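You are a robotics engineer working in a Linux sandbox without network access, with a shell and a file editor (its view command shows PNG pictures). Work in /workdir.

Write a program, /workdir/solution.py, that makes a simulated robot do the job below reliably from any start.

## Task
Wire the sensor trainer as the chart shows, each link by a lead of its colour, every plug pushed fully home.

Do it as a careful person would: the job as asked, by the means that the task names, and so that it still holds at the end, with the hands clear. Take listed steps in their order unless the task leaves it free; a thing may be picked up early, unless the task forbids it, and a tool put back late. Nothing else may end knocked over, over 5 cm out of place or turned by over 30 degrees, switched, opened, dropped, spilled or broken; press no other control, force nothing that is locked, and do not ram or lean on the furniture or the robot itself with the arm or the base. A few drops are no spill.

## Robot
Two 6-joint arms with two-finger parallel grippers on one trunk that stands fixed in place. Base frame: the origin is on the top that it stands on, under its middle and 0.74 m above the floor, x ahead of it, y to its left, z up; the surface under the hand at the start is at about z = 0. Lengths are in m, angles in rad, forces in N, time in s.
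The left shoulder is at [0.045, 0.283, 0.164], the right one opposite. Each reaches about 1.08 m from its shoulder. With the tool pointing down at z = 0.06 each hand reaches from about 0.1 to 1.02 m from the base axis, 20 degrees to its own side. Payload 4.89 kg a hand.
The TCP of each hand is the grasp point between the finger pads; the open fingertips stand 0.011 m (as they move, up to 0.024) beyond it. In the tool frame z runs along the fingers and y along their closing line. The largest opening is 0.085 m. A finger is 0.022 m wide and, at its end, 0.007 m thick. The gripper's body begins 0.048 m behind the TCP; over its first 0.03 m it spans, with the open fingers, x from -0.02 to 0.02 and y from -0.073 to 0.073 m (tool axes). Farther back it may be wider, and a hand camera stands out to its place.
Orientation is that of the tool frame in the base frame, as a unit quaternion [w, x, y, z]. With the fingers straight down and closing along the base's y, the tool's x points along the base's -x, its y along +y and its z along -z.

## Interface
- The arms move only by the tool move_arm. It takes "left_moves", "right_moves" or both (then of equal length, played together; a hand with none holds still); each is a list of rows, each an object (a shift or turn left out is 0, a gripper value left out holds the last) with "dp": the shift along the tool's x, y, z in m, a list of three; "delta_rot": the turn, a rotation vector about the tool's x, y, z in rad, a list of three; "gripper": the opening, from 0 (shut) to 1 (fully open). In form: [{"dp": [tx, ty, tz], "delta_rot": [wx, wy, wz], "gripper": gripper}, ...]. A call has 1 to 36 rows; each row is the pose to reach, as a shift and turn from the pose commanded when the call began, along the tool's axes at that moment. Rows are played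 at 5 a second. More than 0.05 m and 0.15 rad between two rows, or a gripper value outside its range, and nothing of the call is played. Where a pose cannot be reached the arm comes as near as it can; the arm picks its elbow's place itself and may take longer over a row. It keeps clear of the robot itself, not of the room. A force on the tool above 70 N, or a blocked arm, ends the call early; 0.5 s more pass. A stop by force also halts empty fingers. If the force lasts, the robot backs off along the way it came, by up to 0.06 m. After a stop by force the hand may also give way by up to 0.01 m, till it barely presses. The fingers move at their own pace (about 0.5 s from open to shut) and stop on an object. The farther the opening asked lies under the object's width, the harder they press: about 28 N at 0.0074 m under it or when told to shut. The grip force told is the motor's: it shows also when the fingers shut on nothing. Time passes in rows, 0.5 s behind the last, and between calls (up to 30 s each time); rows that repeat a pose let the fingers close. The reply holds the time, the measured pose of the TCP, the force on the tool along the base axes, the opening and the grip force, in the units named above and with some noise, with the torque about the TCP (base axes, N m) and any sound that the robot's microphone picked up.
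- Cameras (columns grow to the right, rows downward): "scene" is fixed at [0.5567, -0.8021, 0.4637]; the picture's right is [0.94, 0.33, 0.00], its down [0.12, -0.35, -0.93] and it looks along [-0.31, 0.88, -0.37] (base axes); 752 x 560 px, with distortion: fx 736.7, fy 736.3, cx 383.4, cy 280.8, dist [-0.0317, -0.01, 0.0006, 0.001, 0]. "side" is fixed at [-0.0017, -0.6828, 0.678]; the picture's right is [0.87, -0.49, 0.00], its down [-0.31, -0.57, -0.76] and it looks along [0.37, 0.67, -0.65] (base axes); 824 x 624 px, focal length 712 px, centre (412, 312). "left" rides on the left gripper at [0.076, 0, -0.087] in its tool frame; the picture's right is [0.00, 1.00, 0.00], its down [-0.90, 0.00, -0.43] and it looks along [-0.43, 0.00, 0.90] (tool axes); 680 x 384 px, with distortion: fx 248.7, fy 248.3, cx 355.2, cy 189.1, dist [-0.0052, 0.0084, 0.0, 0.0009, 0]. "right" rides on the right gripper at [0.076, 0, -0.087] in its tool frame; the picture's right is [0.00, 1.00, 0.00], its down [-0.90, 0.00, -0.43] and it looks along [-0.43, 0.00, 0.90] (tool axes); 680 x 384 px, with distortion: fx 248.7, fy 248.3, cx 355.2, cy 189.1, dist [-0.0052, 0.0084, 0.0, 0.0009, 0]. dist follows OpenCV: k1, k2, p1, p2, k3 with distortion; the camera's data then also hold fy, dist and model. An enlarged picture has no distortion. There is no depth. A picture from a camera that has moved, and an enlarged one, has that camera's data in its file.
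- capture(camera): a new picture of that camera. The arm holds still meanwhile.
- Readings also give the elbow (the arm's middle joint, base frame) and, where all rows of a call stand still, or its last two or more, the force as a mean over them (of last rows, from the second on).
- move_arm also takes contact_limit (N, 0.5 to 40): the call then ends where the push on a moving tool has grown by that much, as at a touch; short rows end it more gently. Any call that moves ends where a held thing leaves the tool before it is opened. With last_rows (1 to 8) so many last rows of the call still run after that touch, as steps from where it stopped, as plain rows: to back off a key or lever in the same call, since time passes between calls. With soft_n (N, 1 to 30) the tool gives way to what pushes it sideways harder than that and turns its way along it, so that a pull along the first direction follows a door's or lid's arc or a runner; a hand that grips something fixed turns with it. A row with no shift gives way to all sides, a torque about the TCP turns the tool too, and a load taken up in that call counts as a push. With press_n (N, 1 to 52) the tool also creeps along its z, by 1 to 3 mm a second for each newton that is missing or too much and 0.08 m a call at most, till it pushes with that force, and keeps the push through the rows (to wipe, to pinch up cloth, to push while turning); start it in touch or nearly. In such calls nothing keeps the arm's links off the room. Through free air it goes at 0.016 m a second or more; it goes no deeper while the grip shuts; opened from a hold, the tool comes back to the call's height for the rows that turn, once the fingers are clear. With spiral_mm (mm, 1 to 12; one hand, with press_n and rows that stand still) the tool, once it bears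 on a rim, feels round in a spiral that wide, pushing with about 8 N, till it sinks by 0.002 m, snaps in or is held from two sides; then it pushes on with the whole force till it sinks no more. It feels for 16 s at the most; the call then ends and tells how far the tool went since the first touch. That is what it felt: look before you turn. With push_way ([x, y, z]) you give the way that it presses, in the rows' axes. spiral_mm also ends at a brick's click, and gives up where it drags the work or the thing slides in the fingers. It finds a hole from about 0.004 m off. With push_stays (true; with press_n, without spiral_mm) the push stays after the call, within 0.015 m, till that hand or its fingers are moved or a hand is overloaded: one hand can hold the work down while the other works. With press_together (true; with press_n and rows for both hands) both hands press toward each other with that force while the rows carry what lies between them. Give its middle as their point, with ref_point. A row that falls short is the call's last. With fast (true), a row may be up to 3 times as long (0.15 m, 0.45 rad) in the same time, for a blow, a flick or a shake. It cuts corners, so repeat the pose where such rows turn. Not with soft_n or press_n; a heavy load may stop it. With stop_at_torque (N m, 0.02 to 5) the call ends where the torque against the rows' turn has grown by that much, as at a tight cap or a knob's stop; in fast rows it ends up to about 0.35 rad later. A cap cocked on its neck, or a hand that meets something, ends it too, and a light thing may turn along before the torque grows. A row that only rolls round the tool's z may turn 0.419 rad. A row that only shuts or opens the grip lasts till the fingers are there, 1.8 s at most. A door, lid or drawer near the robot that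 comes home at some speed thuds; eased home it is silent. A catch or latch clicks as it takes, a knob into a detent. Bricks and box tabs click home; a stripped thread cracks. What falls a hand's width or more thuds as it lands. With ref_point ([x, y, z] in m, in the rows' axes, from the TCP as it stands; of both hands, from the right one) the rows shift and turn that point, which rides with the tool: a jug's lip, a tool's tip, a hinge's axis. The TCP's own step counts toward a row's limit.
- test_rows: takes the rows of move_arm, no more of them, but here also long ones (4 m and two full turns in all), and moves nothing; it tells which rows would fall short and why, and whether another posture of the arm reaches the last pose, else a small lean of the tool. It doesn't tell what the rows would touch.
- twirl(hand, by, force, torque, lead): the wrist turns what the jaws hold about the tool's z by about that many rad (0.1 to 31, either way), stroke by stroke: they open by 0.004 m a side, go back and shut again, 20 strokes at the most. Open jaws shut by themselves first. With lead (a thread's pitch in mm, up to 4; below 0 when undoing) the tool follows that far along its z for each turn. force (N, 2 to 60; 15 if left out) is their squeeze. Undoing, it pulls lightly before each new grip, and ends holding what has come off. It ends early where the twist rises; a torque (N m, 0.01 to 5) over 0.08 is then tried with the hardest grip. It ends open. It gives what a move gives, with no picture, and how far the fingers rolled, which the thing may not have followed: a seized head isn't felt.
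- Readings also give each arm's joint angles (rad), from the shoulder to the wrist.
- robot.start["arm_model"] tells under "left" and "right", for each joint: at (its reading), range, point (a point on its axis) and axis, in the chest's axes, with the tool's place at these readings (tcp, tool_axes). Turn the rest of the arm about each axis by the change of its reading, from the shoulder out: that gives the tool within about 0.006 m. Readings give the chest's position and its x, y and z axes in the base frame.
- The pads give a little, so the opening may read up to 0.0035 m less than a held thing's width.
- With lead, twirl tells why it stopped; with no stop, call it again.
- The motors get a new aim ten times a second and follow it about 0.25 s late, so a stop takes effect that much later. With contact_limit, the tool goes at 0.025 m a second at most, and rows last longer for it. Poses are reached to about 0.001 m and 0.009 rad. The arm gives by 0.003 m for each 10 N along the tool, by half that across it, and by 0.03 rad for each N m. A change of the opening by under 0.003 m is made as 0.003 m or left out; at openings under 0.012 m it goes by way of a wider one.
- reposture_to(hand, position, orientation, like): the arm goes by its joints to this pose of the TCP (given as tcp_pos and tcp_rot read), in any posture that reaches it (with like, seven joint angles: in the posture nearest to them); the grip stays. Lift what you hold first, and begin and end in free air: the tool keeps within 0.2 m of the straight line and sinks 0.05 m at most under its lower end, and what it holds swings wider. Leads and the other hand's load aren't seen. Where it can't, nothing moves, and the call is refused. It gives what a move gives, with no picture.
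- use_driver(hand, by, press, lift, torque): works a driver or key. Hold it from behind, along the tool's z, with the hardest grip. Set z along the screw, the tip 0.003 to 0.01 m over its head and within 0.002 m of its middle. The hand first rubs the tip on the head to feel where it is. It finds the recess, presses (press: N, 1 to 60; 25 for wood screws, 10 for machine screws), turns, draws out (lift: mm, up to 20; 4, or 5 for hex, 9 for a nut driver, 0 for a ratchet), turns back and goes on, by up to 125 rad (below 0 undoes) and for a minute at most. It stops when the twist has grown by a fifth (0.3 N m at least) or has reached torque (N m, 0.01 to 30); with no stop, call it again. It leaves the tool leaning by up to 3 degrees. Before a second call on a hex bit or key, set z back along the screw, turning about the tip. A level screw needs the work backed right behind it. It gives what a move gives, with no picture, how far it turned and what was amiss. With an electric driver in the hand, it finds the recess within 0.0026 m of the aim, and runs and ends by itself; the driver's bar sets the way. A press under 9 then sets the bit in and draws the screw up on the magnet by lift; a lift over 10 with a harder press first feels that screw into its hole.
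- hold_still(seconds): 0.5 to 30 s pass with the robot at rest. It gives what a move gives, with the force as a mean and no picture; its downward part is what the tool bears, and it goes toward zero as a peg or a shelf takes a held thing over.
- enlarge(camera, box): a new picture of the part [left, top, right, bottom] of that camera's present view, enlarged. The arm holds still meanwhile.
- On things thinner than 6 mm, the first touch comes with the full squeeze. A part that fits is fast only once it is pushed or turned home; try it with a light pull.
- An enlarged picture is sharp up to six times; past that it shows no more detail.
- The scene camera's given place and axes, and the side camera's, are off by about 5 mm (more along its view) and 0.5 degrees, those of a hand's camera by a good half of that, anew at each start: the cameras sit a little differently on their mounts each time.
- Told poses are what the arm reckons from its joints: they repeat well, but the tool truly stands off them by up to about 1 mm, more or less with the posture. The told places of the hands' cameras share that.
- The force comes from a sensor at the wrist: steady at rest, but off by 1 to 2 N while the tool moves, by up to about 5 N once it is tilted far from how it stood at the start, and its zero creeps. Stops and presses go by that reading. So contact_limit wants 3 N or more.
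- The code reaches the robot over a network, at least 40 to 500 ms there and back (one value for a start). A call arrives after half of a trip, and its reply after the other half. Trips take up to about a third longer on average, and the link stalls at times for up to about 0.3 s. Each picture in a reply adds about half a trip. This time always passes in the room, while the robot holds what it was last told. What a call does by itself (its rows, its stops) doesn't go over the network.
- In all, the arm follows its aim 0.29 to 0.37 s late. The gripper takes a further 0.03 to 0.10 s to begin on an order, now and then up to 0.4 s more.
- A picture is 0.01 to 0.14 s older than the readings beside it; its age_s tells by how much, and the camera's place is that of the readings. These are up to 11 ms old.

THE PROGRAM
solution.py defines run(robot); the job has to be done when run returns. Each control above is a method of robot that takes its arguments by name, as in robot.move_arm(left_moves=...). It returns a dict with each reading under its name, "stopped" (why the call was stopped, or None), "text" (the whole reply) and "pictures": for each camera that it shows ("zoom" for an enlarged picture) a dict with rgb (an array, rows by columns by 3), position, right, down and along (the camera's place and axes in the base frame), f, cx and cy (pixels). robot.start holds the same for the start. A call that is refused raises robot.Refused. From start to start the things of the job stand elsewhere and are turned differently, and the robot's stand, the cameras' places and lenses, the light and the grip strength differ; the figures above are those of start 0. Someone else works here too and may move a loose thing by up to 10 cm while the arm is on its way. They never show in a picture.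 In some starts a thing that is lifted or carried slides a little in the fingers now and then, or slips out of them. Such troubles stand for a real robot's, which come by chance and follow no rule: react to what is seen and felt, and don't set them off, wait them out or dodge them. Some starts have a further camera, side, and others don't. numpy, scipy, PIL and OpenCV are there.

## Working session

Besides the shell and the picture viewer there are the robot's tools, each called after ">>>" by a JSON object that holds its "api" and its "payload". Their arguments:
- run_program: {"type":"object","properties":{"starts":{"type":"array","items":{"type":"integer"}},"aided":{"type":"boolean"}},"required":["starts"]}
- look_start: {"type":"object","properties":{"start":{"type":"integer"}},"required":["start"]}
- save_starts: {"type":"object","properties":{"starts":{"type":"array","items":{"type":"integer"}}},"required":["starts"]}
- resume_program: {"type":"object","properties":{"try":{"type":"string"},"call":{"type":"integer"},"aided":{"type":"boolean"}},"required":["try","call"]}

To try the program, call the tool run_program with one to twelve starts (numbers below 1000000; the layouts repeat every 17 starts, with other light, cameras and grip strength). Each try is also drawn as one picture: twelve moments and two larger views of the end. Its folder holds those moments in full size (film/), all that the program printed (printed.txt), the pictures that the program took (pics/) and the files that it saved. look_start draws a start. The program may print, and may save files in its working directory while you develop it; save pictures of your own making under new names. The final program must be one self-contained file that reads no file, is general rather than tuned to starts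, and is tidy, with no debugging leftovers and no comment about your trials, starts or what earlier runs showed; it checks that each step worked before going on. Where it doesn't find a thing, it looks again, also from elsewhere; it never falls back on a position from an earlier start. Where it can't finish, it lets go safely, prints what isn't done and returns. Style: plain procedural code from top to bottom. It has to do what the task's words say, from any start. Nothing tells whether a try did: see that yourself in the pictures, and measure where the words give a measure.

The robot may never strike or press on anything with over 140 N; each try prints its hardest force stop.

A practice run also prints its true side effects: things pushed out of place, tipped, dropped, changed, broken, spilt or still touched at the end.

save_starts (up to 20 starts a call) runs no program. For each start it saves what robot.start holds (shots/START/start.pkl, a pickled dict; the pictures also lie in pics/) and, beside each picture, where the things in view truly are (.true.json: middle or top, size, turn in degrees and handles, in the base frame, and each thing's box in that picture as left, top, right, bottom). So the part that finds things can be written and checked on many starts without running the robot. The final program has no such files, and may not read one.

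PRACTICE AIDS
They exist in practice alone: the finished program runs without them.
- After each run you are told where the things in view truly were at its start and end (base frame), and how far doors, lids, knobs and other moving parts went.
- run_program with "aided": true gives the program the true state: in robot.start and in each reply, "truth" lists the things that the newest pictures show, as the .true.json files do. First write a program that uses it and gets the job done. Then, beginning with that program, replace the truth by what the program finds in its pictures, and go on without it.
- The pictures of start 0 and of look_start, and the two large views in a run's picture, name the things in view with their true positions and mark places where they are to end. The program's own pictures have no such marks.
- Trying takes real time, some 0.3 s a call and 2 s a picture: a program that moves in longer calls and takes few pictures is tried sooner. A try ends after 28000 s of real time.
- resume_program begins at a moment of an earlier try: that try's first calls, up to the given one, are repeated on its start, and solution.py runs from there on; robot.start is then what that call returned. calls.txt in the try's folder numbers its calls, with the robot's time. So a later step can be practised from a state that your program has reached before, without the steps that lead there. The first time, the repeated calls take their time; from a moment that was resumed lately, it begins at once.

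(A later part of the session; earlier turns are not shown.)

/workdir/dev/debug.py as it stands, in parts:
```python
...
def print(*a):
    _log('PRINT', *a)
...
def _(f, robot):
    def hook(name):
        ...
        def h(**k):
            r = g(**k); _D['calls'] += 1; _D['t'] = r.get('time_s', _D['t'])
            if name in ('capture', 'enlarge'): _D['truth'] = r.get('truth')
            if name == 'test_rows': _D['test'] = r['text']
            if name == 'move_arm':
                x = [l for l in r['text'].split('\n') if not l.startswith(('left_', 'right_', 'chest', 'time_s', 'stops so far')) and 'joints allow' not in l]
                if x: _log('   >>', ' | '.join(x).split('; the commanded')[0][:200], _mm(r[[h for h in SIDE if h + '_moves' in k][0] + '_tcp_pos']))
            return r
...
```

```bash
cd /workdir && cp -r src src_021 && for r in runs/021_*; do echo == $r; grep -E "PRINT|LAY|REPLUG|NOT HOME|real|>>" $r/log.txt | grep -v -E "heard: snap|lead: done" | cut -c1-170; done
```

```text
== runs/021_start35
[3 4s]    >> head pan, tilt: [0.154, 1.173] [450.4, -559.9, 450.2]
[4 7s]    >> head pan, tilt: [0.154, 1.173] [429.9, -0.1, 309.7]
[6 10s]    >> head pan, tilt: [0.154, 1.173] [422.0, 48.4, 183.1]
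[8 13s]    >> head pan, tilt: [0.154, 1.173] [383.3, 139.8, 181.4]
[10 16s]    >> head pan, tilt: [0.154, 1.173] [289.4, 104.8, 160.9]
[12 19s]    >> head pan, tilt: [0.154, 1.173] [288.4, -8.4, 160.3]
[14 22s]    >> head pan, tilt: [0.154, 1.173] [384.3, -44.4, 180.7]
[16 25s]    >> head pan, tilt: [0.154, 1.173] [355.6, 16.6, 180.7]
[18 33s]    >> head pan, tilt: [0.154, 1.173] [449.5, 559.7, 451.3]
[19 38s]    >> head pan, tilt: [0.154, 1.173] [422.2, 45.7, 182.4]
[21 41s]    >> head pan, tilt: [0.154, 1.173] [384.4, 136.9, 182.6]
[23 44s]    >> head pan, tilt: [0.154, 1.173] [289.3, 101.0, 162.3]
[25 47s]    >> head pan, tilt: [0.154, 1.173] [288.4, -10.8, 161.5]
[27 50s]    >> head pan, tilt: [0.154, 1.173] [384.4, -47.7, 181.0]
[29 55s]    >> head pan, tilt: [0.154, 1.173] [355.0, 77.4, 181.3]
[31 62s]    >> head pan, tilt: [0.154, 1.173] [331.8, 46.1, 349.1]
[33 65s]    >> head pan, tilt: [0.154, 1.173] [358.3, -21.9, 374.4]
[35 69s]    >> head pan, tilt: [0.154, 1.173] [313.1, 45.7, 351.8]
[37 72s]    >> head pan, tilt: [0.154, 1.173] [218.0, -138.0, 372.1]
[39 74s]    >> head pan, tilt: [0.154, 1.173] [405.6, -172.7, 346.2]
[41 77s]    >> head pan, tilt: [0.154, 1.173] [312.8, -241.4, 425.3]
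[43 80s]    >> head pan, tilt: [0.154, 1.173] [457.3, -74.9, 430.9]
[45 82s]    >> head pan, tilt: [0.154, 1.173] [263.6, 77.9, 413.8]
[47 107s]    >> head pan, tilt: [0.154, 1.173] [347.2, -55.1, 327.4]
[49 111s]    >> head pan, tilt: [0.154, 1.173] [347.7, -334.0, 328.3]
[52 116s]    >> head pan, tilt: [0.154, 1.173] [281.4, -193.0, 53.7]
[54 119s]    >> head pan, tilt: [0.154, 1.173] [284.0, -194.2, 25.5]
[55 122s]    >> head pan, tilt: [0.154, 1.173] [284.5, -194.3, 25.9]
[56 124s]    >> head pan, tilt: [0.154, 1.173] [283.3, -194.6, 85.1]
[57 129s]    >> head pan, tilt: [0.154, 1.173] [283.2, -194.3, 410.4]
[58 137s]    >> head pan, tilt: [0.154, 1.173] [342.8, -240.2, 284.5]
[59 141s]    >> head pan, tilt: [0.154, 1.173] [431.6, -239.9, 200.7]
[62 147s]    >> head pan, tilt: [0.154, 1.173] [324.5, -175.2, 122.9]
[64 153s]    >> head pan, tilt: [0.154, 1.173] [373.5, -182.2, 84.9]
[65 155s]    >> head pan, tilt: [0.154, 1.173] [358.2, -179.5, 84.7]
[66 158s]    >> head pan, tilt: [0.154, 1.173] [358.3, -179.5, 79.2]
[68 162s]    >> head pan, tilt: [0.154, 1.173] [358.1, -179.9, 67.3]
[69 164s]    >> head pan, tilt: [0.154, 1.173] [358.1, -179.9, 67.3]
[70 166s]    >> head pan, tilt: [0.154, 1.173] [333.6, -176.6, 107.5]
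[71 169s]    >> head pan, tilt: [0.154, 1.173] [318.4, -172.8, 110.9]
[72 178s]    >> head pan, tilt: [0.154, 1.173] [240.4, -162.0, 259.5]
[73 180s]    >> head pan, tilt: [0.154, 1.173] [312.6, 46.4, 349.9]
[75 183s]    >> head pan, tilt: [0.154, 1.173] [217.3, -137.2, 373.1]
[77 186s]    >> head pan, tilt: [0.154, 1.173] [405.2, -172.8, 347.0]
[79 188s]    >> head pan, tilt: [0.154, 1.173] [312.6, -241.9, 424.9]
[81 191s]    >> head pan, tilt: [0.154, 1.173] [457.7, -74.6, 431.0]
[83 194s]    >> head pan, tilt: [0.154, 1.173] [262.7, 77.3, 414.0]
[85 221s]    >> head pan, tilt: [0.154, 1.173] [356.2, -5.3, 330.2]
[87 224s]    >> head pan, tilt: [0.154, 1.173] [355.5, -287.4, 330.7]
[93 231s]    >> head pan, tilt: [0.154, 1.173] [303.1, -142.2, 56.7]
[95 235s]    >> head pan, tilt: [0.154, 1.173] [309.7, -143.6, 28.1]
[96 237s]    >> head pan, tilt: [0.154, 1.173] [309.7, -143.6, 28.0]
[97 239s]    >> head pan, tilt: [0.154, 1.173] [309.6, -143.4, 88.0]
[97 239s]   LAY DOWN
[99 243s]    >> head pan, tilt: [0.154, 1.173] [249.0, -182.4, 98.6]
[100 246s]    >> head pan, tilt: [0.154, 1.173] [249.1, -182.7, 31.0]
[100 246s] PRINT SUPPLY to 24 V: the plug has to be gripped anew.
[101 248s]    >> head pan, tilt: [0.154, 1.173] [249.1, -182.7, 31.0]
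[102 251s]    >> head pan, tilt: [0.154, 1.173] [223.8, -183.2, 109.9]
[103 252s]    >> head pan, tilt: [0.154, 1.173] [209.2, -182.1, 109.8]
[104 261s]    >> head pan, tilt: [0.154, 1.173] [240.0, -184.2, 260.4]
[105 263s]    >> head pan, tilt: [0.154, 1.173] [284.3, 80.7, 358.2]
[107 266s]    >> head pan, tilt: [0.154, 1.173] [188.6, -105.3, 377.0]
[109 269s]    >> head pan, tilt: [0.154, 1.173] [378.5, -143.0, 348.3]
[111 271s]    >> head pan, tilt: [0.154, 1.173] [283.0, -210.4, 428.0]
[113 274s]    >> head pan, tilt: [0.154, 1.173] [431.3, -43.3, 434.1]
[115 276s]    >> right hand out of reach, approached as far as the arm can: row 7 (row 7: the arm would meet the other arm; short by 0.004 m and 0.017 rad) | head pan, ti
[117 307s]    >> head pan, tilt: [0.154, 1.173] [340.7, 21.6, 336.2]
[119 310s]    >> head pan, tilt: [0.154, 1.173] [339.9, -259.2, 316.8]
[122 315s]    >> head pan, tilt: [0.154, 1.173] [244.8, -187.7, 56.1]
[124 318s]    >> head pan, tilt: [0.154, 1.173] [251.1, -186.7, 29.3]
[125 321s]    >> head pan, tilt: [0.154, 1.173] [251.1, -186.7, 29.3]
[126 322s]    >> head pan, tilt: [0.154, 1.173] [250.7, -186.6, 89.5]
[128 327s]    >> head pan, tilt: [0.154, 1.173] [381.4, 0.2, 123.1]
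[130 333s]    >> head pan, tilt: [0.154, 1.173] [432.3, 0.0, 84.8]
[131 335s]    >> head pan, tilt: [0.154, 1.173] [416.3, -0.6, 85.7]
[132 337s]    >> head pan, tilt: [0.154, 1.173] [416.2, -0.3, 80.1]
[134 341s]    >> head pan, tilt: [0.154, 1.173] [416.4, -0.0, 71.3]
[135 344s]    >> head pan, tilt: [0.154, 1.173] [416.4, -0.0, 71.2]
[136 346s]    >> head pan, tilt: [0.154, 1.173] [391.1, -0.3, 107.9]
[137 348s]    >> head pan, tilt: [0.154, 1.173] [377.0, 0.1, 110.1]
[138 357s]    >> head pan, tilt: [0.154, 1.173] [296.7, -0.8, 259.8]
[139 359s]    >> head pan, tilt: [0.154, 1.173] [312.6, 44.8, 352.1]
[141 362s]    >> head pan, tilt: [0.154, 1.173] [216.9, -137.0, 370.7]
[143 365s]    >> head pan, tilt: [0.154, 1.173] [405.1, -173.3, 347.6]
[145 367s]    >> head pan, tilt: [0.154, 1.173] [313.3, -241.2, 425.1]
[147 370s]    >> head pan, tilt: [0.154, 1.173] [456.8, -75.0, 431.4]
[149 373s]    >> head pan, tilt: [0.154, 1.173] [263.8, 77.9, 413.9]
[151 400s]    >> head pan, tilt: [0.154, 1.173] [345.0, 97.2, 326.0]
[153 403s]    >> head pan, tilt: [0.154, 1.173] [342.9, -180.1, 326.9]
[156 409s]    >> head pan, tilt: [0.154, 1.173] [268.5, -45.4, 54.2]
[158 412s]    >> head pan, tilt: [0.154, 1.173] [271.9, -44.8, 25.8]
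[159 414s]    >> head pan, tilt: [0.154, 1.173] [272.1, -44.8, 26.2]
[160 416s]    >> head pan, tilt: [0.154, 1.173] [271.0, -44.3, 85.3]
[161 422s]    >> head pan, tilt: [0.154, 1.173] [270.8, -43.3, 410.7]
[162 429s]    >> head pan, tilt: [0.154, 1.173] [266.6, -256.2, 316.5]
[163 435s]    >> head pan, tilt: [0.154, 1.173] [406.0, -179.3, 199.9]
[165 441s]    >> head pan, tilt: [0.154, 1.173] [325.1, -124.7, 122.4]
[167 447s]    >> head pan, tilt: [0.154, 1.173] [374.3, -124.1, 84.7]
[168 449s]    >> head pan, tilt: [0.154, 1.173] [360.5, -124.0, 84.5]
[169 451s]    >> head pan, tilt: [0.154, 1.173] [359.6, -124.5, 79.4]
[171 455s]    >> head pan, tilt: [0.154, 1.173] [359.6, -124.5, 70.2]
[172 458s]    >> head pan, tilt: [0.154, 1.173] [359.6, -124.4, 70.2]
[173 460s]    >> head pan, tilt: [0.154, 1.173] [335.3, -124.4, 107.8]
[174 463s]    >> head pan, tilt: [0.154, 1.173] [319.3, -124.1, 110.3]
[175 472s]    >> head pan, tilt: [0.154, 1.173] [239.3, -123.9, 259.7]
[176 474s]    >> head pan, tilt: [0.154, 1.173] [313.6, 46.1, 351.2]
[178 477s]    >> head pan, tilt: [0.154, 1.173] [218.2, -138.0, 371.6]
[180 479s]    >> head pan, tilt: [0.154, 1.173] [404.5, -173.4, 347.1]
[182 482s]    >> head pan, tilt: [0.154, 1.173] [313.0, -241.5, 424.4]
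[184 484s]    >> head pan, tilt: [0.154, 1.173] [457.2, -74.0, 431.1]
[186 487s]    >> head pan, tilt: [0.154, 1.173] [263.2, 78.3, 414.1]
[188 510s]    >> head pan, tilt: [0.154, 1.173] [354.4, 4.7, 330.2]
[190 513s]    >> head pan, tilt: [0.154, 1.173] [354.4, -277.4, 330.4]
[193 518s]    >> head pan, tilt: [0.154, 1.173] [299.5, -138.4, 51.3]
[195 521s]    >> head pan, tilt: [0.154, 1.173] [302.0, -137.9, 23.9]
[196 524s]    >> head pan, tilt: [0.154, 1.173] [302.0, -137.9, 24.5]
[197 525s]    >> head pan, tilt: [0.154, 1.173] [301.8, -138.2, 84.4]
[197 525s]   LAY DOWN
[199 528s]    >> head pan, tilt: [0.154, 1.173] [201.4, -70.0, 96.7]
[200 532s]    >> head pan, tilt: [0.154, 1.173] [201.9, -69.9, 28.3]
[200 532s] PRINT BUZZER to OUT 2: the plug has to be gripped anew.
[201 534s]    >> head pan, tilt: [0.154, 1.173] [201.9, -69.9, 28.2]
[202 537s]    >> head pan, tilt: [0.154, 1.173] [177.7, -63.1, 110.5]
[203 539s]    >> head pan, tilt: [0.154, 1.173] [163.7, -57.6, 109.6]
[204 547s]    >> head pan, tilt: [0.154, 1.173] [199.4, -35.2, 260.0]
[205 549s]    >> head pan, tilt: [0.154, 1.173] [298.0, 61.1, 354.7]
[207 552s]    >> head pan, tilt: [0.154, 1.173] [203.2, -124.4, 373.9]
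[209 554s]    >> head pan, tilt: [0.154, 1.173] [389.6, -161.3, 347.6]
[211 557s]    >> head pan, tilt: [0.154, 1.173] [297.6, -228.3, 427.0]
[213 560s]    >> head pan, tilt: [0.154, 1.173] [443.4, -61.0, 432.9]
[215 563s]    >> head pan, tilt: [0.154, 1.173] [247.0, 92.0, 415.8]
[217 586s]    >> head pan, tilt: [0.154, 1.173] [348.3, 63.2, 327.1]
[219 590s]    >> head pan, tilt: [0.154, 1.173] [347.2, -216.7, 327.7]
[222 595s]    >> head pan, tilt: [0.154, 1.173] [288.7, -76.6, 53.6]
[224 598s]    >> head pan, tilt: [0.154, 1.173] [288.6, -76.4, 25.4]
[225 600s]    >> head pan, tilt: [0.154, 1.173] [288.8, -76.3, 25.8]
[226 602s]    >> head pan, tilt: [0.154, 1.173] [288.2, -76.7, 85.2]
[228 607s]    >> head pan, tilt: [0.154, 1.173] [379.0, 45.9, 122.7]
[230 613s]    >> head pan, tilt: [0.154, 1.173] [429.9, 44.6, 83.7]
[231 615s]    >> head pan, tilt: [0.154, 1.173] [415.0, 45.5, 84.9]
[232 617s]    >> head pan, tilt: [0.154, 1.173] [415.1, 45.2, 78.8]
[234 621s]    >> head pan, tilt: [0.154, 1.173] [415.4, 45.2, 69.5]
[235 624s]    >> head pan, tilt: [0.154, 1.173] [415.4, 45.1, 69.5]
[236 626s]    >> head pan, tilt: [0.154, 1.173] [389.9, 45.6, 107.7]
[237 628s]    >> head pan, tilt: [0.154, 1.173] [375.5, 45.5, 110.5]
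[238 638s]    >> head pan, tilt: [0.154, 1.173] [295.8, 44.2, 259.8]
[239 640s]    >> head pan, tilt: [0.154, 1.173] [312.4, 46.2, 352.1]
[241 642s]    >> head pan, tilt: [0.154, 1.173] [218.0, -137.9, 372.0]
[243 645s]    >> head pan, tilt: [0.154, 1.173] [405.3, -173.2, 346.8]
[245 647s]    >> head pan, tilt: [0.154, 1.173] [313.3, -241.7, 424.2]
[247 650s]    >> head pan, tilt: [0.154, 1.173] [456.9, -74.4, 431.8]
[249 653s]    >> head pan, tilt: [0.154, 1.173] [263.1, 77.4, 413.1]
[250 653s] PRINT LAMP to OUT 1: no loose blue lead is found.
[251 675s]    >> head pan, tilt: [0.154, 1.173] [288.2, 67.2, 355.9]
[253 678s]    >> head pan, tilt: [0.154, 1.173] [191.7, -117.1, 375.8]
[255 681s]    >> head pan, tilt: [0.154, 1.173] [381.7, -154.7, 348.3]
[257 683s]    >> head pan, tilt: [0.154, 1.173] [287.1, -222.6, 428.7]
[259 687s]    >> head pan, tilt: [0.154, 1.173] [433.5, -55.9, 433.9]
[261 691s]    >> head pan, tilt: [0.154, 1.173] [236.3, 99.8, 418.3]
[262 691s] PRINT LAMP to OUT 1: no loose blue lead is found.
[263 714s]    >> head pan, tilt: [0.154, 1.173] [450.6, -560.0, 451.5]
[264 718s]    >> head pan, tilt: [0.154, 1.173] [321.0, -52.5, 353.0]
[266 721s]    >> head pan, tilt: [0.154, 1.173] [227.6, 130.9, 370.3]
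[268 723s]    >> head pan, tilt: [0.154, 1.173] [413.9, 168.8, 346.9]
[270 726s]    >> head pan, tilt: [0.154, 1.173] [324.5, 278.3, 420.4]
[272 729s]    >> head pan, tilt: [0.154, 1.173] [467.9, 114.6, 430.7]
[274 732s]    >> head pan, tilt: [0.154, 1.173] [274.1, -40.5, 412.9]
[275 732s] PRINT LAMP to OUT 1: no loose blue lead is found.
[276 756s]    >> head pan, tilt: [0.154, 1.173] [451.5, 560.4, 450.2]
[277 760s]    >> head pan, tilt: [0.154, 1.173] [323.6, -2.9, 348.5]
[279 763s]    >> head pan, tilt: [0.154, 1.173] [228.2, -184.8, 369.2]
[281 766s]    >> head pan, tilt: [0.154, 1.173] [415.9, -219.1, 348.3]
[283 768s]    >> head pan, tilt: [0.154, 1.173] [323.0, -289.2, 424.8]
[285 771s]    >> head pan, tilt: [0.154, 1.173] [467.7, -121.5, 430.1]
[287 774s]    >> head pan, tilt: [0.154, 1.173] [275.9, 28.4, 410.4]
[288 774s] PRINT LAMP to OUT 1: no loose blue lead is found.
[289 796s]    >> head pan, tilt: [0.154, 1.173] [449.4, -559.9, 449.4]
[290 800s]    >> head pan, tilt: [0.154, 1.173] [284.7, 24.4, 353.4]
[292 802s]    >> head pan, tilt: [0.154, 1.173] [190.4, 208.5, 376.5]
[294 805s]    >> head pan, tilt: [0.154, 1.173] [381.1, 243.2, 349.4]
[296 808s]    >> head pan, tilt: [0.154, 1.173] [286.5, 360.8, 429.1]
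[298 810s]    >> head pan, tilt: [0.154, 1.173] [433.8, 191.4, 434.6]
[300 813s]    >> head pan, tilt: [0.154, 1.173] [237.6, 36.8, 416.5]
[301 813s] PRINT LAMP to OUT 1: no loose blue lead is found.
[302 836s]    >> head pan, tilt: [0.154, 1.173] [448.6, 560.9, 449.8]
[303 841s]    >> head pan, tilt: [0.154, 1.173] [339.2, 106.8, 350.6]
[305 844s]    >> head pan, tilt: [0.154, 1.173] [244.3, -76.6, 366.9]
[307 846s]    >> head pan, tilt: [0.154, 1.173] [431.4, -113.8, 346.1]
[309 849s]    >> head pan, tilt: [0.154, 1.173] [340.8, -176.3, 417.5]
[311 852s]    >> head pan, tilt: [0.154, 1.173] [483.0, -14.4, 430.3]
[313 854s]    >> head pan, tilt: [0.154, 1.173] [291.8, 138.5, 410.6]
[314 854s] PRINT LAMP to OUT 1: no loose blue lead is found.
[315 881s]    >> head pan, tilt: [0.154, 1.173] [451.9, -560.1, 451.3]
[316 885s]    >> head pan, tilt: [0.154, 1.173] [298.1, 4.9, 353.6]
[318 888s]    >> head pan, tilt: [0.154, 1.173] [203.0, 189.4, 373.9]
[320 891s]    >> head pan, tilt: [0.154, 1.173] [391.5, 225.6, 348.5]
[322 893s]    >> head pan, tilt: [0.154, 1.173] [298.9, 338.7, 427.1]
[324 896s]    >> head pan, tilt: [0.154, 1.173] [443.8, 171.4, 433.1]
[326 899s]    >> head pan, tilt: [0.154, 1.173] [249.2, 19.3, 415.4]
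[327 899s] PRINT LAMP to OUT 1: no loose blue lead is found.
[328 918s]    >> head pan, tilt: [0.154, 1.173] [447.9, 560.5, 453.3]
[329 922s]    >> head pan, tilt: [0.154, 1.173] [304.9, -13.2, 351.3]
[331 924s]    >> head pan, tilt: [0.154, 1.173] [210.6, -195.0, 373.5]
[333 927s]    >> head pan, tilt: [0.154, 1.173] [399.8, -229.3, 348.4]
[335 929s]    >> head pan, tilt: [0.154, 1.173] [305.4, -301.8, 428.0]
[337 932s]    >> head pan, tilt: [0.154, 1.173] [451.3, -131.2, 431.8]
[339 935s]    >> head pan, tilt: [0.154, 1.173] [257.7, 18.4, 413.3]
[340 935s] PRINT LAMP to OUT 1: no loose blue lead is found.
[341 957s]    >> head pan, tilt: [0.154, 1.173] [452.3, -559.7, 449.3]
[342 962s]    >> head pan, tilt: [0.154, 1.173] [337.2, -39.3, 353.4]
[344 964s]    >> head pan, tilt: [0.154, 1.173] [240.5, 145.2, 366.7]
[346 967s]    >> head pan, tilt: [0.154, 1.173] [427.2, 181.9, 346.6]
[348 970s]    >> head pan, tilt: [0.154, 1.173] [337.7, 292.5, 418.4]
[350 972s]    >> head pan, tilt: [0.154, 1.173] [479.7, 127.2, 429.3]
[352 975s]    >> head pan, tilt: [0.154, 1.173] [288.8, -25.0, 410.3]
[353 975s] PRINT LAMP to OUT 1: no loose blue lead is found.
< truncated lines 220-400 >
...1, 450.6]
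[654 1920s]    >> head pan, tilt: [0.154, 1.173] [337.8, 11.5, 349.8]
[656 1923s]    >> head pan, tilt: [0.154, 1.173] [243.5, -169.3, 366.8]
[658 1925s]    >> head pan, tilt: [0.154, 1.173] [430.7, -205.1, 346.0]
[660 1928s]    >> head pan, tilt: [0.154, 1.173] [338.9, -271.4, 422.0]
[662 1931s]    >> head pan, tilt: [0.154, 1.173] [482.6, -106.7, 429.3]
[664 1934s]    >> head pan, tilt: [0.154, 1.173] [291.9, 42.7, 407.6]
[665 1934s] PRINT LAMP to OUT 1: no loose blue lead is found.
[666 1966s]    >> head pan, tilt: [0.154, 1.173] [451.8, -559.8, 446.9]
[667 1971s]    >> head pan, tilt: [0.154, 1.173] [284.0, -64.2, 360.1]
[669 1974s]    >> head pan, tilt: [0.154, 1.173] [190.2, 121.8, 375.8]
[671 1976s]    >> head pan, tilt: [0.154, 1.173] [379.1, 161.2, 348.7]
[673 1979s]    >> head pan, tilt: [0.154, 1.173] [286.5, 272.2, 427.0]
[675 1982s]    >> head pan, tilt: [0.154, 1.173] [432.4, 105.4, 434.5]
[677 1985s]    >> head pan, tilt: [0.154, 1.173] [234.7, -51.9, 419.9]
[678 1985s] PRINT LAMP to OUT 1: no loose blue lead is found.
[679 2018s]    >> head pan, tilt: [0.154, 1.173] [448.9, 560.4, 450.6]
[680 2022s]    >> head pan, tilt: [0.154, 1.173] [324.4, 44.4, 349.1]
[682 2025s]    >> head pan, tilt: [0.154, 1.173] [231.6, -137.6, 369.9]
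[684 2028s]    >> head pan, tilt: [0.154, 1.173] [416.4, -173.0, 345.5]
[686 2031s]    >> head pan, tilt: [0.154, 1.173] [326.8, -240.7, 422.6]
[688 2034s]    >> head pan, tilt: [0.154, 1.173] [469.5, -74.5, 430.4]
[690 2037s]    >> head pan, tilt: [0.154, 1.173] [279.2, 77.2, 412.0]
[691 2037s] PRINT LAMP to OUT 1: no loose blue lead is found.
[692 2067s]    >> head pan, tilt: [0.154, 1.173] [449.3, -559.9, 451.7]
[693 2071s]    >> head pan, tilt: [0.154, 1.173] [320.1, 60.2, 348.4]
[695 2074s]    >> head pan, tilt: [0.154, 1.173] [224.3, 242.1, 369.5]
[697 2076s]    >> head pan, tilt: [0.154, 1.173] [412.3, 276.6, 350.7]
[699 2079s]    >> head pan, tilt: [0.154, 1.173] [320.1, 392.7, 425.9]
[701 2082s]    >> head pan, tilt: [0.154, 1.173] [464.6, 223.1, 431.8]
[703 2085s]    >> head pan, tilt: [0.154, 1.173] [273.2, 74.6, 409.4]
[704 2085s] PRINT LAMP to OUT 1: no loose blue lead is found.
[705 2116s]    >> head pan, tilt: [0.154, 1.173] [449.5, 560.0, 450.8]
[706 2121s]    >> head pan, tilt: [0.154, 1.173] [287.5, 79.8, 356.0]
[708 2124s]    >> head pan, tilt: [0.154, 1.173] [194.1, -105.0, 375.9]
[710 2126s]    >> head pan, tilt: [0.154, 1.173] [382.3, -143.2, 349.7]
[712 2129s]    >> head pan, tilt: [0.154, 1.173] [288.4, -209.8, 427.1]
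[714 2132s]    >> head pan, tilt: [0.154, 1.173] [435.2, -43.6, 434.4]
[716 2135s]    >> head pan, tilt: [0.154, 1.173] [237.8, 111.4, 419.1]
[717 2135s] PRINT LAMP to OUT 1: no loose blue lead is found.
[718 2162s]    >> head pan, tilt: [0.154, 1.173] [448.5, -559.7, 449.6]
[719 2166s]    >> head pan, tilt: [0.154, 1.173] [339.3, -43.5, 353.5]
[721 2169s]    >> head pan, tilt: [0.154, 1.173] [245.7, 139.7, 366.0]
[723 2171s]    >> head pan, tilt: [0.154, 1.173] [430.8, 177.0, 345.7]
[725 2174s]    >> head pan, tilt: [0.154, 1.173] [341.8, 285.3, 418.4]
[727 2177s]    >> head pan, tilt: [0.154, 1.173] [485.8, 123.1, 430.3]
[729 2180s]    >> head pan, tilt: [0.154, 1.173] [293.5, -29.5, 409.2]
[730 2180s] PRINT LAMP to OUT 1: no loose blue lead is found.
[731 2205s]    >> head pan, tilt: [0.154, 1.173] [450.7, 560.0, 449.7]
[732 2209s]    >> head pan, tilt: [0.154, 1.173] [295.9, -9.6, 350.9]
[734 2212s]    >> head pan, tilt: [0.154, 1.173] [200.2, -192.6, 375.0]
[736 2214s]    >> head pan, tilt: [0.154, 1.173] [389.6, -226.9, 350.0]
[738 2217s]    >> head pan, tilt: [0.154, 1.173] [293.8, -300.3, 429.9]
[740 2220s]    >> head pan, tilt: [0.154, 1.173] [440.1, -127.5, 434.1]
[742 2223s]    >> head pan, tilt: [0.154, 1.173] [246.6, 23.2, 414.7]
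[743 2223s] PRINT LAMP to OUT 1: no loose blue lead is found.
[744 2250s]    >> head pan, tilt: [0.154, 1.173] [448.8, -560.5, 450.1]
[745 2255s]    >> head pan, tilt: [0.154, 1.173] [308.5, 12.0, 354.6]
[747 2257s]    >> head pan, tilt: [0.154, 1.173] [215.0, 196.3, 370.4]
[749 2260s]    >> head pan, tilt: [0.154, 1.173] [403.0, 232.3, 348.6]
[751 2262s]    >> head pan, tilt: [0.154, 1.173] [310.9, 345.4, 425.8]
[753 2265s]    >> head pan, tilt: [0.154, 1.173] [456.5, 177.9, 431.1]
[755 2268s]    >> head pan, tilt: [0.154, 1.173] [262.1, 26.2, 413.1]
[756 2268s] PRINT LAMP to OUT 1: no loose blue lead is found.
[757 2302s]    >> head pan, tilt: [0.154, 1.173] [447.8, 560.6, 451.8]
[758 2307s]    >> head pan, tilt: [0.154, 1.173] [330.0, 107.9, 355.0]
[760 2310s]    >> head pan, tilt: [0.154, 1.173] [238.3, -75.1, 367.9]
[762 2312s]    >> head pan, tilt: [0.154, 1.173] [425.5, -114.0, 346.1]
[764 2315s]    >> head pan, tilt: [0.154, 1.173] [334.6, -176.9, 418.7]
[766 2318s]    >> head pan, tilt: [0.154, 1.173] [477.6, -14.1, 429.3]
[768 2321s]    >> head pan, tilt: [0.154, 1.173] [284.3, 139.2, 412.6]
[769 2321s] PRINT LAMP to OUT 1: no loose blue lead is found.
[770 2353s]    >> head pan, tilt: [0.154, 1.173] [449.1, -559.5, 449.7]
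[771 2357s]    >> head pan, tilt: [0.154, 1.173] [286.0, 17.1, 355.6]
[773 2360s]    >> head pan, tilt: [0.154, 1.173] [188.1, 202.3, 376.2]
[775 2362s]    >> head pan, tilt: [0.154, 1.173] [377.5, 238.5, 349.7]
[777 2364s]    >> head pan, tilt: [0.154, 1.173] [284.1, 353.9, 429.6]
[779 2367s]    >> head pan, tilt: [0.154, 1.173] [430.2, 184.7, 436.0]
[781 2370s]    >> head pan, tilt: [0.154, 1.173] [234.9, 30.2, 417.6]
[782 2370s] PRINT LAMP to OUT 1: no loose blue lead is found.
[783 2403s]    >> head pan, tilt: [0.154, 1.173] [448.6, 560.2, 452.1]
[784 2407s]    >> head pan, tilt: [0.154, 1.173] [333.0, -8.0, 348.4]
[786 2410s]    >> head pan, tilt: [0.154, 1.173] [238.9, -189.4, 367.2]
[788 2412s]    >> head pan, tilt: [0.154, 1.173] [426.0, -222.2, 348.0]
[790 2415s]    >> head pan, tilt: [0.154, 1.173] [333.5, -292.2, 423.6]
[792 2418s]    >> head pan, tilt: [0.154, 1.173] [477.4, -125.3, 429.5]
[794 2421s]    >> head pan, tilt: [0.154, 1.173] [286.2, 23.5, 409.3]
[796 2453s]    >> head pan, tilt: [0.154, 1.173] [359.9, -27.8, 332.7]
[798 2456s]    >> head pan, tilt: [0.154, 1.173] [359.6, -311.3, 335.3]
[801 2462s]    >> head pan, tilt: [0.154, 1.173] [311.0, -170.9, 59.8]
[803 2465s]    >> head pan, tilt: [0.154, 1.173] [329.4, -167.6, 40.3]
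[804 2467s]    >> head pan, tilt: [0.154, 1.173] [329.4, -167.5, 40.4]
[805 2469s]    >> head pan, tilt: [0.154, 1.173] [329.1, -166.5, 100.3]
[806 2474s]    >> head pan, tilt: [0.154, 1.173] [327.5, -166.4, 409.8]
[807 2481s]    >> head pan, tilt: [0.154, 1.173] [237.7, -53.7, 317.5]
[808 2487s]    >> head pan, tilt: [0.154, 1.173] [384.2, -115.3, 200.1]
[810 2493s]    >> head pan, tilt: [0.154, 1.173] [325.4, -66.5, 123.8]
[812 2499s]    >> head pan, tilt: [0.154, 1.173] [376.0, -66.3, 85.1]
[813 2501s]    >> head pan, tilt: [0.154, 1.173] [360.2, -66.4, 84.0]
[814 2503s]    >> head pan, tilt: [0.154, 1.173] [360.2, -66.8, 79.5]
[816 2507s]    >> head pan, tilt: [0.154, 1.173] [360.0, -66.8, 69.6]
[817 2510s]    >> head pan, tilt: [0.154, 1.173] [360.0, -66.8, 69.6]
[818 2512s]    >> head pan, tilt: [0.154, 1.173] [334.9, -66.6, 106.5]
[819 2514s]    >> head pan, tilt: [0.154, 1.173] [319.8, -66.2, 110.5]
[820 2523s]    >> head pan, tilt: [0.154, 1.173] [240.5, -65.5, 259.8]
[821 2525s]    >> head pan, tilt: [0.154, 1.173] [313.1, 45.7, 352.4]
[823 2528s]    >> head pan, tilt: [0.154, 1.173] [217.5, -137.5, 370.4]
[825 2531s]    >> head pan, tilt: [0.154, 1.173] [405.2, -173.4, 347.7]
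[827 2533s]    >> head pan, tilt: [0.154, 1.173] [312.4, -241.2, 424.4]
[829 2536s]    >> head pan, tilt: [0.154, 1.173] [457.4, -75.6, 431.8]
[831 2539s]    >> head pan, tilt: [0.154, 1.173] [264.0, 78.3, 414.7]
[833 2571s]    >> right hand out of reach, approached as far as the arm can: row 6 (row 6: joint 3 at its end (1 is at the shoulder); short by 0.016 m and 0.052 rad) | he
[835 2575s]    >> head pan, tilt: [0.154, 1.173] [328.4, -53.7, 323.0]
[838 2580s]    >> head pan, tilt: [0.154, 1.173] [205.0, 75.3, 52.6]
[840 2584s]    >> head pan, tilt: [0.154, 1.173] [207.2, 77.1, 24.9]
[841 2586s]    >> head pan, tilt: [0.154, 1.173] [207.2, 77.1, 25.3]
[842 2588s]    >> head pan, tilt: [0.154, 1.173] [206.8, 76.6, 84.6]
[844 2592s]    >> head pan, tilt: [0.154, 1.173] [401.0, 131.1, 123.5]
[846 2598s]    >> head pan, tilt: [0.154, 1.173] | stopped in row 17 (right hand): the force on the tool changed by as much as was asked [417.0, 112.0, 85.6]
[847 2600s]    >> head pan, tilt: [0.154, 1.173] [420.8, 106.1, 84.3]
[848 2602s]    >> head pan, tilt: [0.154, 1.173] [421.0, 106.5, 81.8]
[849 2603s]    >> head pan, tilt: [0.154, 1.173] [421.2, 106.1, 84.2]
[850 2604s]    >> head pan, tilt: [0.154, 1.173] [423.1, 103.9, 84.4]
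[851 2606s]    >> head pan, tilt: [0.154, 1.173] [423.5, 104.0, 79.5]
[853 2611s]    >> head pan, tilt: [0.154, 1.173] [423.1, 104.2, 70.9]
[854 2614s]    >> head pan, tilt: [0.154, 1.173] [421.0, 106.1, 72.2]
[855 2616s]    >> head pan, tilt: [0.154, 1.173] [413.4, 118.0, 105.5]
[856 2619s]    >> head pan, tilt: [0.154, 1.173] [399.0, 135.6, 109.8]
[857 2621s]    >> head pan, tilt: [0.154, 1.173] | stopped in row 4 (right hand): the force on the tool changed by as much as was asked [387.1, 149.9, 110.5]
[858 2624s]    >> head pan, tilt: [0.154, 1.173] [398.1, 136.0, 109.6]
[859 2626s]    >> head pan, tilt: [0.154, 1.173] | stopped in row 4 (right hand): the force on the tool changed by as much as was asked [379.2, 159.0, 109.4]
[860 2630s]    >> head pan, tilt: [0.154, 1.173] [398.5, 136.1, 109.5]
[861 2632s]    >> head pan, tilt: [0.154, 1.173] | stopped in row 4 (right hand): the force on the tool changed by as much as was asked [380.6, 156.7, 109.5]
[862 2634s]    >> head pan, tilt: [0.154, 1.173] [398.8, 136.9, 110.6]
[863 2643s]    >> head pan, tilt: [0.154, 1.173] [347.7, 197.6, 259.6]
[864 2645s]    >> head pan, tilt: [0.154, 1.173] [313.0, 46.9, 352.5]
[866 2648s]    >> head pan, tilt: [0.154, 1.173] [217.5, -137.9, 372.5]
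[868 2650s]    >> head pan, tilt: [0.154, 1.173] [405.4, -174.1, 346.6]
[870 2653s]    >> head pan, tilt: [0.154, 1.173] [313.4, -241.6, 424.5]
[872 2656s]    >> head pan, tilt: [0.154, 1.173] [457.5, -74.7, 431.4]
[874 2659s]    >> head pan, tilt: [0.154, 1.173] [262.6, 76.9, 413.6]
[876 2691s]    >> head pan, tilt: [0.154, 1.173] [450.1, -560.0, 450.8]
[876 2691s] real 5042
== runs/021_start36
[292 745s]   LAY DOWN
[295 754s] PRINT LAMP to OUT 1: the plug does not go home in OUT 1.
[574 1567s] real 3122
== runs/021_start37
[489 1335s] real 2893
== runs/021_start38
[226 593s]    >> right hand out of reach, approached as far as the arm can: row 5 (row 5: joint 3 at its end (1 is at the shoulder); short by 0.025 m and 0.052 rad) [342.
[238 616s]   LAY DOWN
[241 625s] PRINT LAMP to OUT 1: the plug has to be gripped anew.
[532 1416s] real 2966
== runs/021_start39
[492 1309s] real 2695
== runs/021_start41
[170 415s]   LAY DOWN
[173 424s]    >> stopped in row 14 (right hand): the force on the tool changed by as much as was asked [253.5, -210.8, 38.1]
[173 424s] PRINT BUZZER to OUT 2: the plug has to be gripped anew.
[523 1388s] real 2803
== runs/021_start43
[324 850s] PRINT METAL to IN 1: the plug is not between the fingers.
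[519 1382s] real 3028
== runs/021_start44
[159 414s] PRINT BUZZER to OUT 2: there is no room for the fingers at the blue plug.
[175 454s] PRINT BUZZER to OUT 2: there is no room for the fingers at the blue plug.
[187 471s] CONNECT BUZZER REPLUG
[206 504s]    >> heard: pop [422.1, -186.5, 133.7]
[465 1236s] PRINT LIMIT to IN 2: there is no room for the fingers at the yellow plug.
[481 1289s] PRINT LIMIT to IN 2: there is no room for the fingers at the yellow plug.
[493 1306s] CONNECT LIMIT REPLUG
[498 1348s]    >> heard: pop [411.4, 106.7, 132.8]
[631 1755s] real 3557
== runs/021_start45
[73 152s]   NOT HOME depth 12.9 xy [0.3, -0.1] F [3.6, -0.7, 6.8]
[107 228s] PRINT SUPPLY to 24 V: the right hand cannot get at the red plug.
[131 274s] PRINT SUPPLY to 24 V: the right hand cannot get at the red plug.
[143 291s] CONNECT SUPPLY REPLUG
[159 326s]    >> heard: pop [412.9, -272.8, 132.0]
[497 1269s] PRINT LIMIT to IN 2: there is no room for the fingers at the yellow plug.
[513 1317s] PRINT LIMIT to IN 2: there is no room for the fingers at the yellow plug.
[525 1332s] CONNECT LIMIT REPLUG
[530 1373s]    >> heard: pop [415.0, 65.1, 132.3]
[561 1466s] PRINT LIMIT to IN 2: there is no room for the fingers at the yellow plug.
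[577 1508s] PRINT LIMIT to IN 2: there is no room for the fingers at the yellow plug.
[589 1524s] CONNECT LIMIT REPLUG
[594 1557s]    >> heard: pop [420.4, 69.7, 132.7]
[626 1652s] PRINT LIMIT to IN 2: there is no room for the fingers at the yellow plug.
[642 1693s] PRINT LIMIT to IN 2: there is no room for the fingers at the yellow plug.
[654 1708s] CONNECT LIMIT REPLUG
[659 1741s]    >> heard: pop [413.4, 56.6, 131.7]
[671 1778s]   NOT HOME depth 10.5 xy [0.5, 0.3] F [-0.9, 3.8, 4.3]
[679 1797s]   NOT HOME depth 11.5 xy [-0.3, 0.1] F [0.0, 3.2, 5.3]
[687 1816s]   NOT HOME depth 9.2 xy [0.4, -0.3] F [2.4, 3.3, 4.9]
[688 1819s]   LAY DOWN
[691 1827s] PRINT LIMIT to IN 2: the plug does not go home in LIMIT.
[736 1898s]   LAY DOWN
[742 1909s] PRINT LIMIT to IN 2: the plug has to be gripped anew.
[907 2383s] real 4749
== runs/021_start47
[165 395s]   LAY DOWN
[168 401s] PRINT BUZZER to OUT 2: the plug has to be gripped anew.
[194 465s]   LAY DOWN
[197 471s] PRINT BUZZER to OUT 2: the plug has to be gripped anew.
[213 500s] CONNECT BUZZER REPLUG
[218 533s]    >> heard: pop [412.1, -175.1, 132.5]
[264 656s]   NOT HOME depth 15.2 xy [0.4, -0.1] F [1.7, 1.7, 12.9]
[266 658s]   LAY DOWN
[269 668s] PRINT BUZZER to OUT 2: the plug has to be gripped anew.
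[619 1651s] real 3579
== runs/021_start48
[460 1179s] PRINT BOARD MOVED [1.1, -0.1, -0.0, 3.7]
[464 1200s] PRINT LIGHT to IN 3: there is no room for the fingers at the yellow plug.
[480 1245s] PRINT LIGHT to IN 3: there is no room for the fingers at the yellow plug.
[492 1262s] CONNECT LIGHT REPLUG
[503 1294s]    >> heard: pop [416.4, 170.6, 134.5]
[577 1485s] real 3255
== runs/021_start49
[35 66s]    >> right hand out of reach, approached as far as the arm can: row 4 (row 4: the arm would meet the other arm; short by 0.016 m and 0.052 rad) [344.1, 90.4, 33
[92 232s] PRINT SUPPLY to 24 V: there is no room for the fingers at the red plug.
[103 248s]    >> right hand out of reach, approached as far as the arm can: row 7 (row 7: the arm would meet the other arm; short by 0.006 m and 0.017 rad) [237.9, 109.7,
[108 280s] PRINT SUPPLY to 24 V: there is no room for the fingers at the red plug.
[120 297s] CONNECT SUPPLY REPLUG
[126 335s]    >> heard: pop [361.8, -179.5, 133.5]
[235 656s]   LAY DOWN
[238 662s] PRINT BUZZER to OUT 2: the plug has to be gripped anew.
[496 1406s]   LAY DOWN
[499 1412s] PRINT LIMIT to IN 2: the plug has to be gripped anew.
[625 1767s] real 3630
```

```bash
cd /workdir && sed -i "s/'time_s', 'stops so far'/'time_s', 'head pan', 'stops so far'/" dev/debug.py && sed -i -e 's/head pan, tilt: \[[^]]*\] | //' -e '/>> head pan/d' runs/021_start35/log.txt && cat > dev/second.py <<'E'
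import sys,glob,re
for r in sorted(glob.glob('runs/'+sys.argv[1])):
    out=[]; spot=None; name=None; want=False
    for l in open(r+'/log.txt'):
        if 'CONNECT' in l:
            name=l.split('CONNECT')[1].strip(); 
            if name.split()[0] not in('IN','OUT','24'): first=True; spot=None
            else: first=False
        elif 'SPOT' in l and first and spot is None: spot=l.split('SPOT')[1].strip(); want=True; mod=name[:3]
        elif 'TARGET' in l and not first and (want or '016' in r):
            m=re.search(r'(\[.*?\]) hd (\S+) tilt (\S+)',l); want=False
            sp=''
            if spot: s=eval(spot.replace('] ','],')); sp=f"{mod} ({s[0][0]:.0f},{s[0][1]:.0f},{s[1]*57.3:.0f})>"
            out.append(f"{sp}{m[1].replace(' ','')}h{m[2]}t{m[3]}")
    print(r[-2:],' '.join(out))
E
python3 dev/second.py '021*'; python3 dev/second.py '016*' | cut -c1-200
```

```text
35 SUP (216,-183,-0)>[84194s]TARGETred[307,-151,9]h55t83 BUZ (214,-214,29)>[187487s]TARGETblue[299,-139,8]h31t88 MET (217,184,29)>[4081122s]TARGETyellow[289,186,9]h58t87 LIM (203,102,17)>[4791326s]TARGETyellow[281,111,12]h-2t65 LIG (195,114,29)>[5541540s]TARGETyellow[236,144,9]h7t86 LAM (183,15,-23)>[8322539s]TARGETblue[192,86,8]h-32t86
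36 SUP (221,-274,11)>[84197s]TARGETred[342,-234,14]h38t61 BUZ (218,-195,6)>[155398s]TARGETblue[226,-155,8]h63t89 LAM (222,-74,-11)>[226596s]TARGETblue[328,-82,10]h2t75 MET (220,200,6)>[3971030s]TARGETyellow[312,152,8]h-1t87 LIM (245,5,29)>[4681236s]TARGETyellow[286,-26,9]h72t87 LIG (229,101,17)>[5391447s]TARGETyellow[366,133,18]h-31t45
37 SUP (227,-295,17)>[84182s]TARGETred[349,-242,11]h7t72 BUZ (219,-154,-6)>[155374s]TARGETblue[224,-152,9]h-1t81 LAM (227,-54,-17)>[226568s]TARGETblue[312,-43,11]h-11t71 MET (222,263,-11)>[312809s]TARGETyellow[378,255,11]h-78t74 LIM (254,-13,34)>[3831010s]TARGETyellow[322,26,11]h6t76 LIG (227,101,17)>[4541208s]TARGETyellow[311,137,12]h8t65
38 SUP (218,-204,6)>[83184s]TARGETred[315,-151,8]h-40t88 BUZ (217,-125,-0)>[154376s]TARGETblue[231,-146,8]h4t90 LAM (221,-25,-11)>[225568s]TARGETblue[273,94,9]h-72t91 MET (219,274,-0)>[347902s]TARGETyellow[316,284,13]h1t67 LIM (228,96,17)>[4181094s]TARGETyellow[299,104,9]h-6t82 LIG (228,154,17)>[4971299s]TARGETyellow[313,108,9]h44t83
39 SUP (226,-295,17)>[86182s]TARGETred[305,-252,10]h27t82 BUZ (217,-175,-0)>[157370s]TARGETblue[343,-150,10]h3t80 LAM (221,-75,-11)>[228556s]TARGETblue[372,-81,12]h-2t67 MET (224,182,11)>[314784s]TARGETyellow[332,188,13]h-10t60 LIM (224,149,-11)>[385976s]TARGETyellow[371,110,14]h-51t58 LIG (229,103,17)>[4571186s]TARGETyellow[314,107,9]h-13t85
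41 SUP (218,-212,-6)>[86183s]TARGETred[279,-241,7]h-4t90 BUZ (221,-216,11)>[157376s]TARGETblue[375,-156,15]h17t56 LAM (221,-75,-11)>[260643s]TARGETblue[329,-119,11]h37t71 MET (236,304,-23)>[346880s]TARGETyellow[374,211,14]h-23t62 LIM (223,148,-11)>[4171076s]TARGETyellow[313,113,9]h-20t86 LIG (229,102,17)>[4881268s]TARGETyellow[355,133,11]h18t71
43 SUP (218,-184,-0)>[83180s]TARGETred[333,-73,9]h24t87 BUZ (227,-188,17)>[154377s]TARGETblue[378,-82,17]h-29t50 LAM (222,-26,-11)>[225572s]TARGETblue[304,-37,11]h16t72 MET (243,174,29)>[315811s]TARGETyellow[269,146,8]h7t87 LIM (227,96,17)>[4111070s]TARGETyellow[272,126,9]h-1t81 LIG (227,154,17)>[4841267s]TARGETyellow[344,228,13]h-43t62
44 SUP (229,-295,17)>[84190s]TARGETred[312,-262,14]h26t56 BUZ (219,-175,-0)>[155389s]TARGETblue[382,-67,8]h-95t90 BUZ (219,-175,-0)>[233572s]TARGETblue[299,-215,8]h50t90 LAM (220,-96,-6)>[304770s]TARGETblue[322,-83,12]h7t65 MET (233,140,23)>[3901007s]TARGETyellow[378,225,18]h30t41 LIM (226,44,17)>[4611204s]TARGETyellow[377,101,10]h-75t76 LIM (226,44,17)>[5251416s]TARGETyellow[298,12,8]h40t88 LIG (226,102,17)>[5961624s]TARGETyellow[338,32,9]h61t83
45 SUP (221,-240,-11)>[96199s]TARGETred[381,-223,18]h-75t47 SUP (221,-240,-11)>[191394s]TARGETred[279,-244,8]h24t90 BUZ (218,-203,-6)>[265593s]TARGETblue[324,-192,8]h16t89 LAM (226,-104,-17)>[336791s]TARGETblue[324,-127,12]h-4t68 MET (236,254,-23)>[4211036s]TARGETyellow[356,167,14]h-28t64 LIM (256,-62,34)>[4931234s]TARGETyellow[379,-53,9]h97t89 LIM (256,-62,34)>[5571438s]TARGETyellow[380,-16,9]h94t88 LIM (256,-62,34)>[6221624s]TARGETyellow[381,-8,8]h94t90 LIM (256,-62,34)>[8012054s]TARGETyellow[353,18,9]h-51t81 LIG (228,52,17)>[8722256s]TARGETyellow[285,80,10]h16t76
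47 SUP (219,-254,6)>[84178s]TARGETred[380,-201,15]h-8t55 BUZ (222,-217,11)>[155360s]TARGETblue[331,-179,8]h2t90 BUZ (222,-217,11)>[245598s]TARGETblue[311,-208,8]h20t90 LAM (227,-56,-17)>[356887s]TARGETblue[329,18,8]h-56t89 MET (281,287,-23)>[4421126s]TARGETyellow[367,235,14]h-57t62 LIM (228,46,17)>[5131329s]TARGETyellow[309,73,10]h5t80 LIG (228,104,17)>[5841526s]TARGETyellow[281,76,9]h41t87
48 SUP (218,-233,-0)>[84183s]TARGETred[336,-225,9]h16t83 BUZ (227,-237,17)>[155374s]TARGETblue[367,-191,17]h43t48 LAM (222,-75,-11)>[226567s]TARGETblue[334,-81,13]h19t61 MET (223,266,-11)>[312796s]TARGETyellow[367,200,11]h-1t71 LIM (223,150,-11)>[383980s]TARGETyellow[366,122,13]h-52t63 LIG (228,104,17)>[4601179s]TARGETyellow[381,33,9]h91t85 LIG (229,104,17)>[5301361s]TARGETyellow[350,31,9]h87t85
49 SUP (178,-120,-17)>[88200s]TARGETred[322,-66,9]h-92t87 SUP (178,-120,-17)>[154403s]TARGETred[287,-178,9]h-32t85 BUZ (197,-87,-11)>[225612s]TARGETblue[315,-92,10]h-9t79 LAM (177,-4,-17)>[325903s]TARGETblue[276,-20,13]h7t62 MET (219,257,6)>[4151162s]TARGETyellow[321,263,19]h-11t43 LIM (195,56,29)>[4861366s]TARGETyellow[265,98,8]h-4t90 LIG (194,114,29)>[5901645s]TARGETyellow[291,156,14]h9t59
16 [85172s]TARGETred[378,-262,16]h22t55 [153335s]TARGETblue[348,-173,16]h10t55 [219496s]TARGETblue[352,-152,11]h20t75 [298696s]TARGETyellow[324,111,14]h-2t61 [364861s]TARGETyellow[338,51,14]h-35t61 [4
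17 [85147s]TARGETred[215,-191,8]h-16t90 [107197s]TARGETred[217,-192,8]h-11t90 [177343s]TARGETblue[340,-147,13]h-5t58 [243483s]TARGETblue[325,-145,11]h2t72 [322661s]TARGETyellow[370,192,11]h11t70 [3888
18 [81159s]TARGETred[328,-181,19]h23t41 [147318s]TARGETblue[277,-82,11]h13t68 [213474s]TARGETblue[274,10,7]h-27t90 [234529s]TARGETblue[263,-5,7]h-12t90 [266604s]TARGETred[384,3,55]h-2t16 [319737s]TARG
21 [80147s]TARGETred[388,-250,10]h84t75 [146290s]TARGETblue[367,-97,17]h-7t46 [212431s]TARGETblue[300,3,11]h-8t72 [297606s]TARGETyellow[353,226,16]h-12t51 [363745s]TARGETyellow[328,117,14]h-12t60 [468
23 [81151s]TARGETred[352,-191,15]h18t55 [147299s]TARGETblue[303,-113,8]h10t85 [213445s]TARGETblue[345,-109,11]h38t70 [294626s]TARGETyellow[313,208,11]h-31t71 [360776s]TARGETyellow[262,-19,8]h35t89 [42
25 [80177s]TARGETred[365,-77,17]h-21t46 [146345s]TARGETblue[325,-33,13]h15t64 [212510s]TARGETblue[376,48,18]h-24t45 [301725s]TARGETyellow[365,349,10]h-7t80 [369892s]TARGETyellow[240,122,8]h25t90 [4411
28 [85144s]TARGETred[383,-336,9]h19t83 [113190s]TARGETred[383,-336,9]h19t83 [139237s]TARGETred[383,-336,9]h19t83 [167283s]TARGETred[383,-336,9]h19t82 [266461s]TARGETred[303,-243,8]h6t90 [333601s]TARGE
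29 [85155s]TARGETred[326,-272,12]h7t76 [109209s]TARGETred[349,-271,15]h17t58 [176360s]TARGETblue[349,-155,16]h-3t54 [242505s]TARGETblue[352,-159,15]h22t57 [321688s]TARGETyellow[341,127,13]h-10t57 [387
30 [119218s]TARGETred[379,-279,11]h-17t73 [185382s]TARGETblue[286,-118,8]h-15t90 [251551s]TARGETblue[331,-59,13]h14t64 [332758s]TARGETyellow[250,159,9]h-9t87 [354812s]TARGETyellow[254,158,9]h-8t84 [38
31 [81156s]TARGETred[307,-238,10]h23t81 [147307s]TARGETblue[352,-152,9]h9t83 [219465s]TARGETblue[349,-92,12]h-1t67 [300650s]TARGETyellow[306,153,11]h-2t73 [366804s]TARGETyellow[364,54,17]h-16t46 [4329
32 [81152s]TARGETred[316,-218,9]h11t84 [148305s]TARGETblue[185,-21,8]h-12t90 [214460s]TARGETblue[266,-64,9]h21t85 [299666s]TARGETyellow[267,364,8]h-21t90 [401966s]TARGETyellow[312,235,10]h6t81 [515124
```

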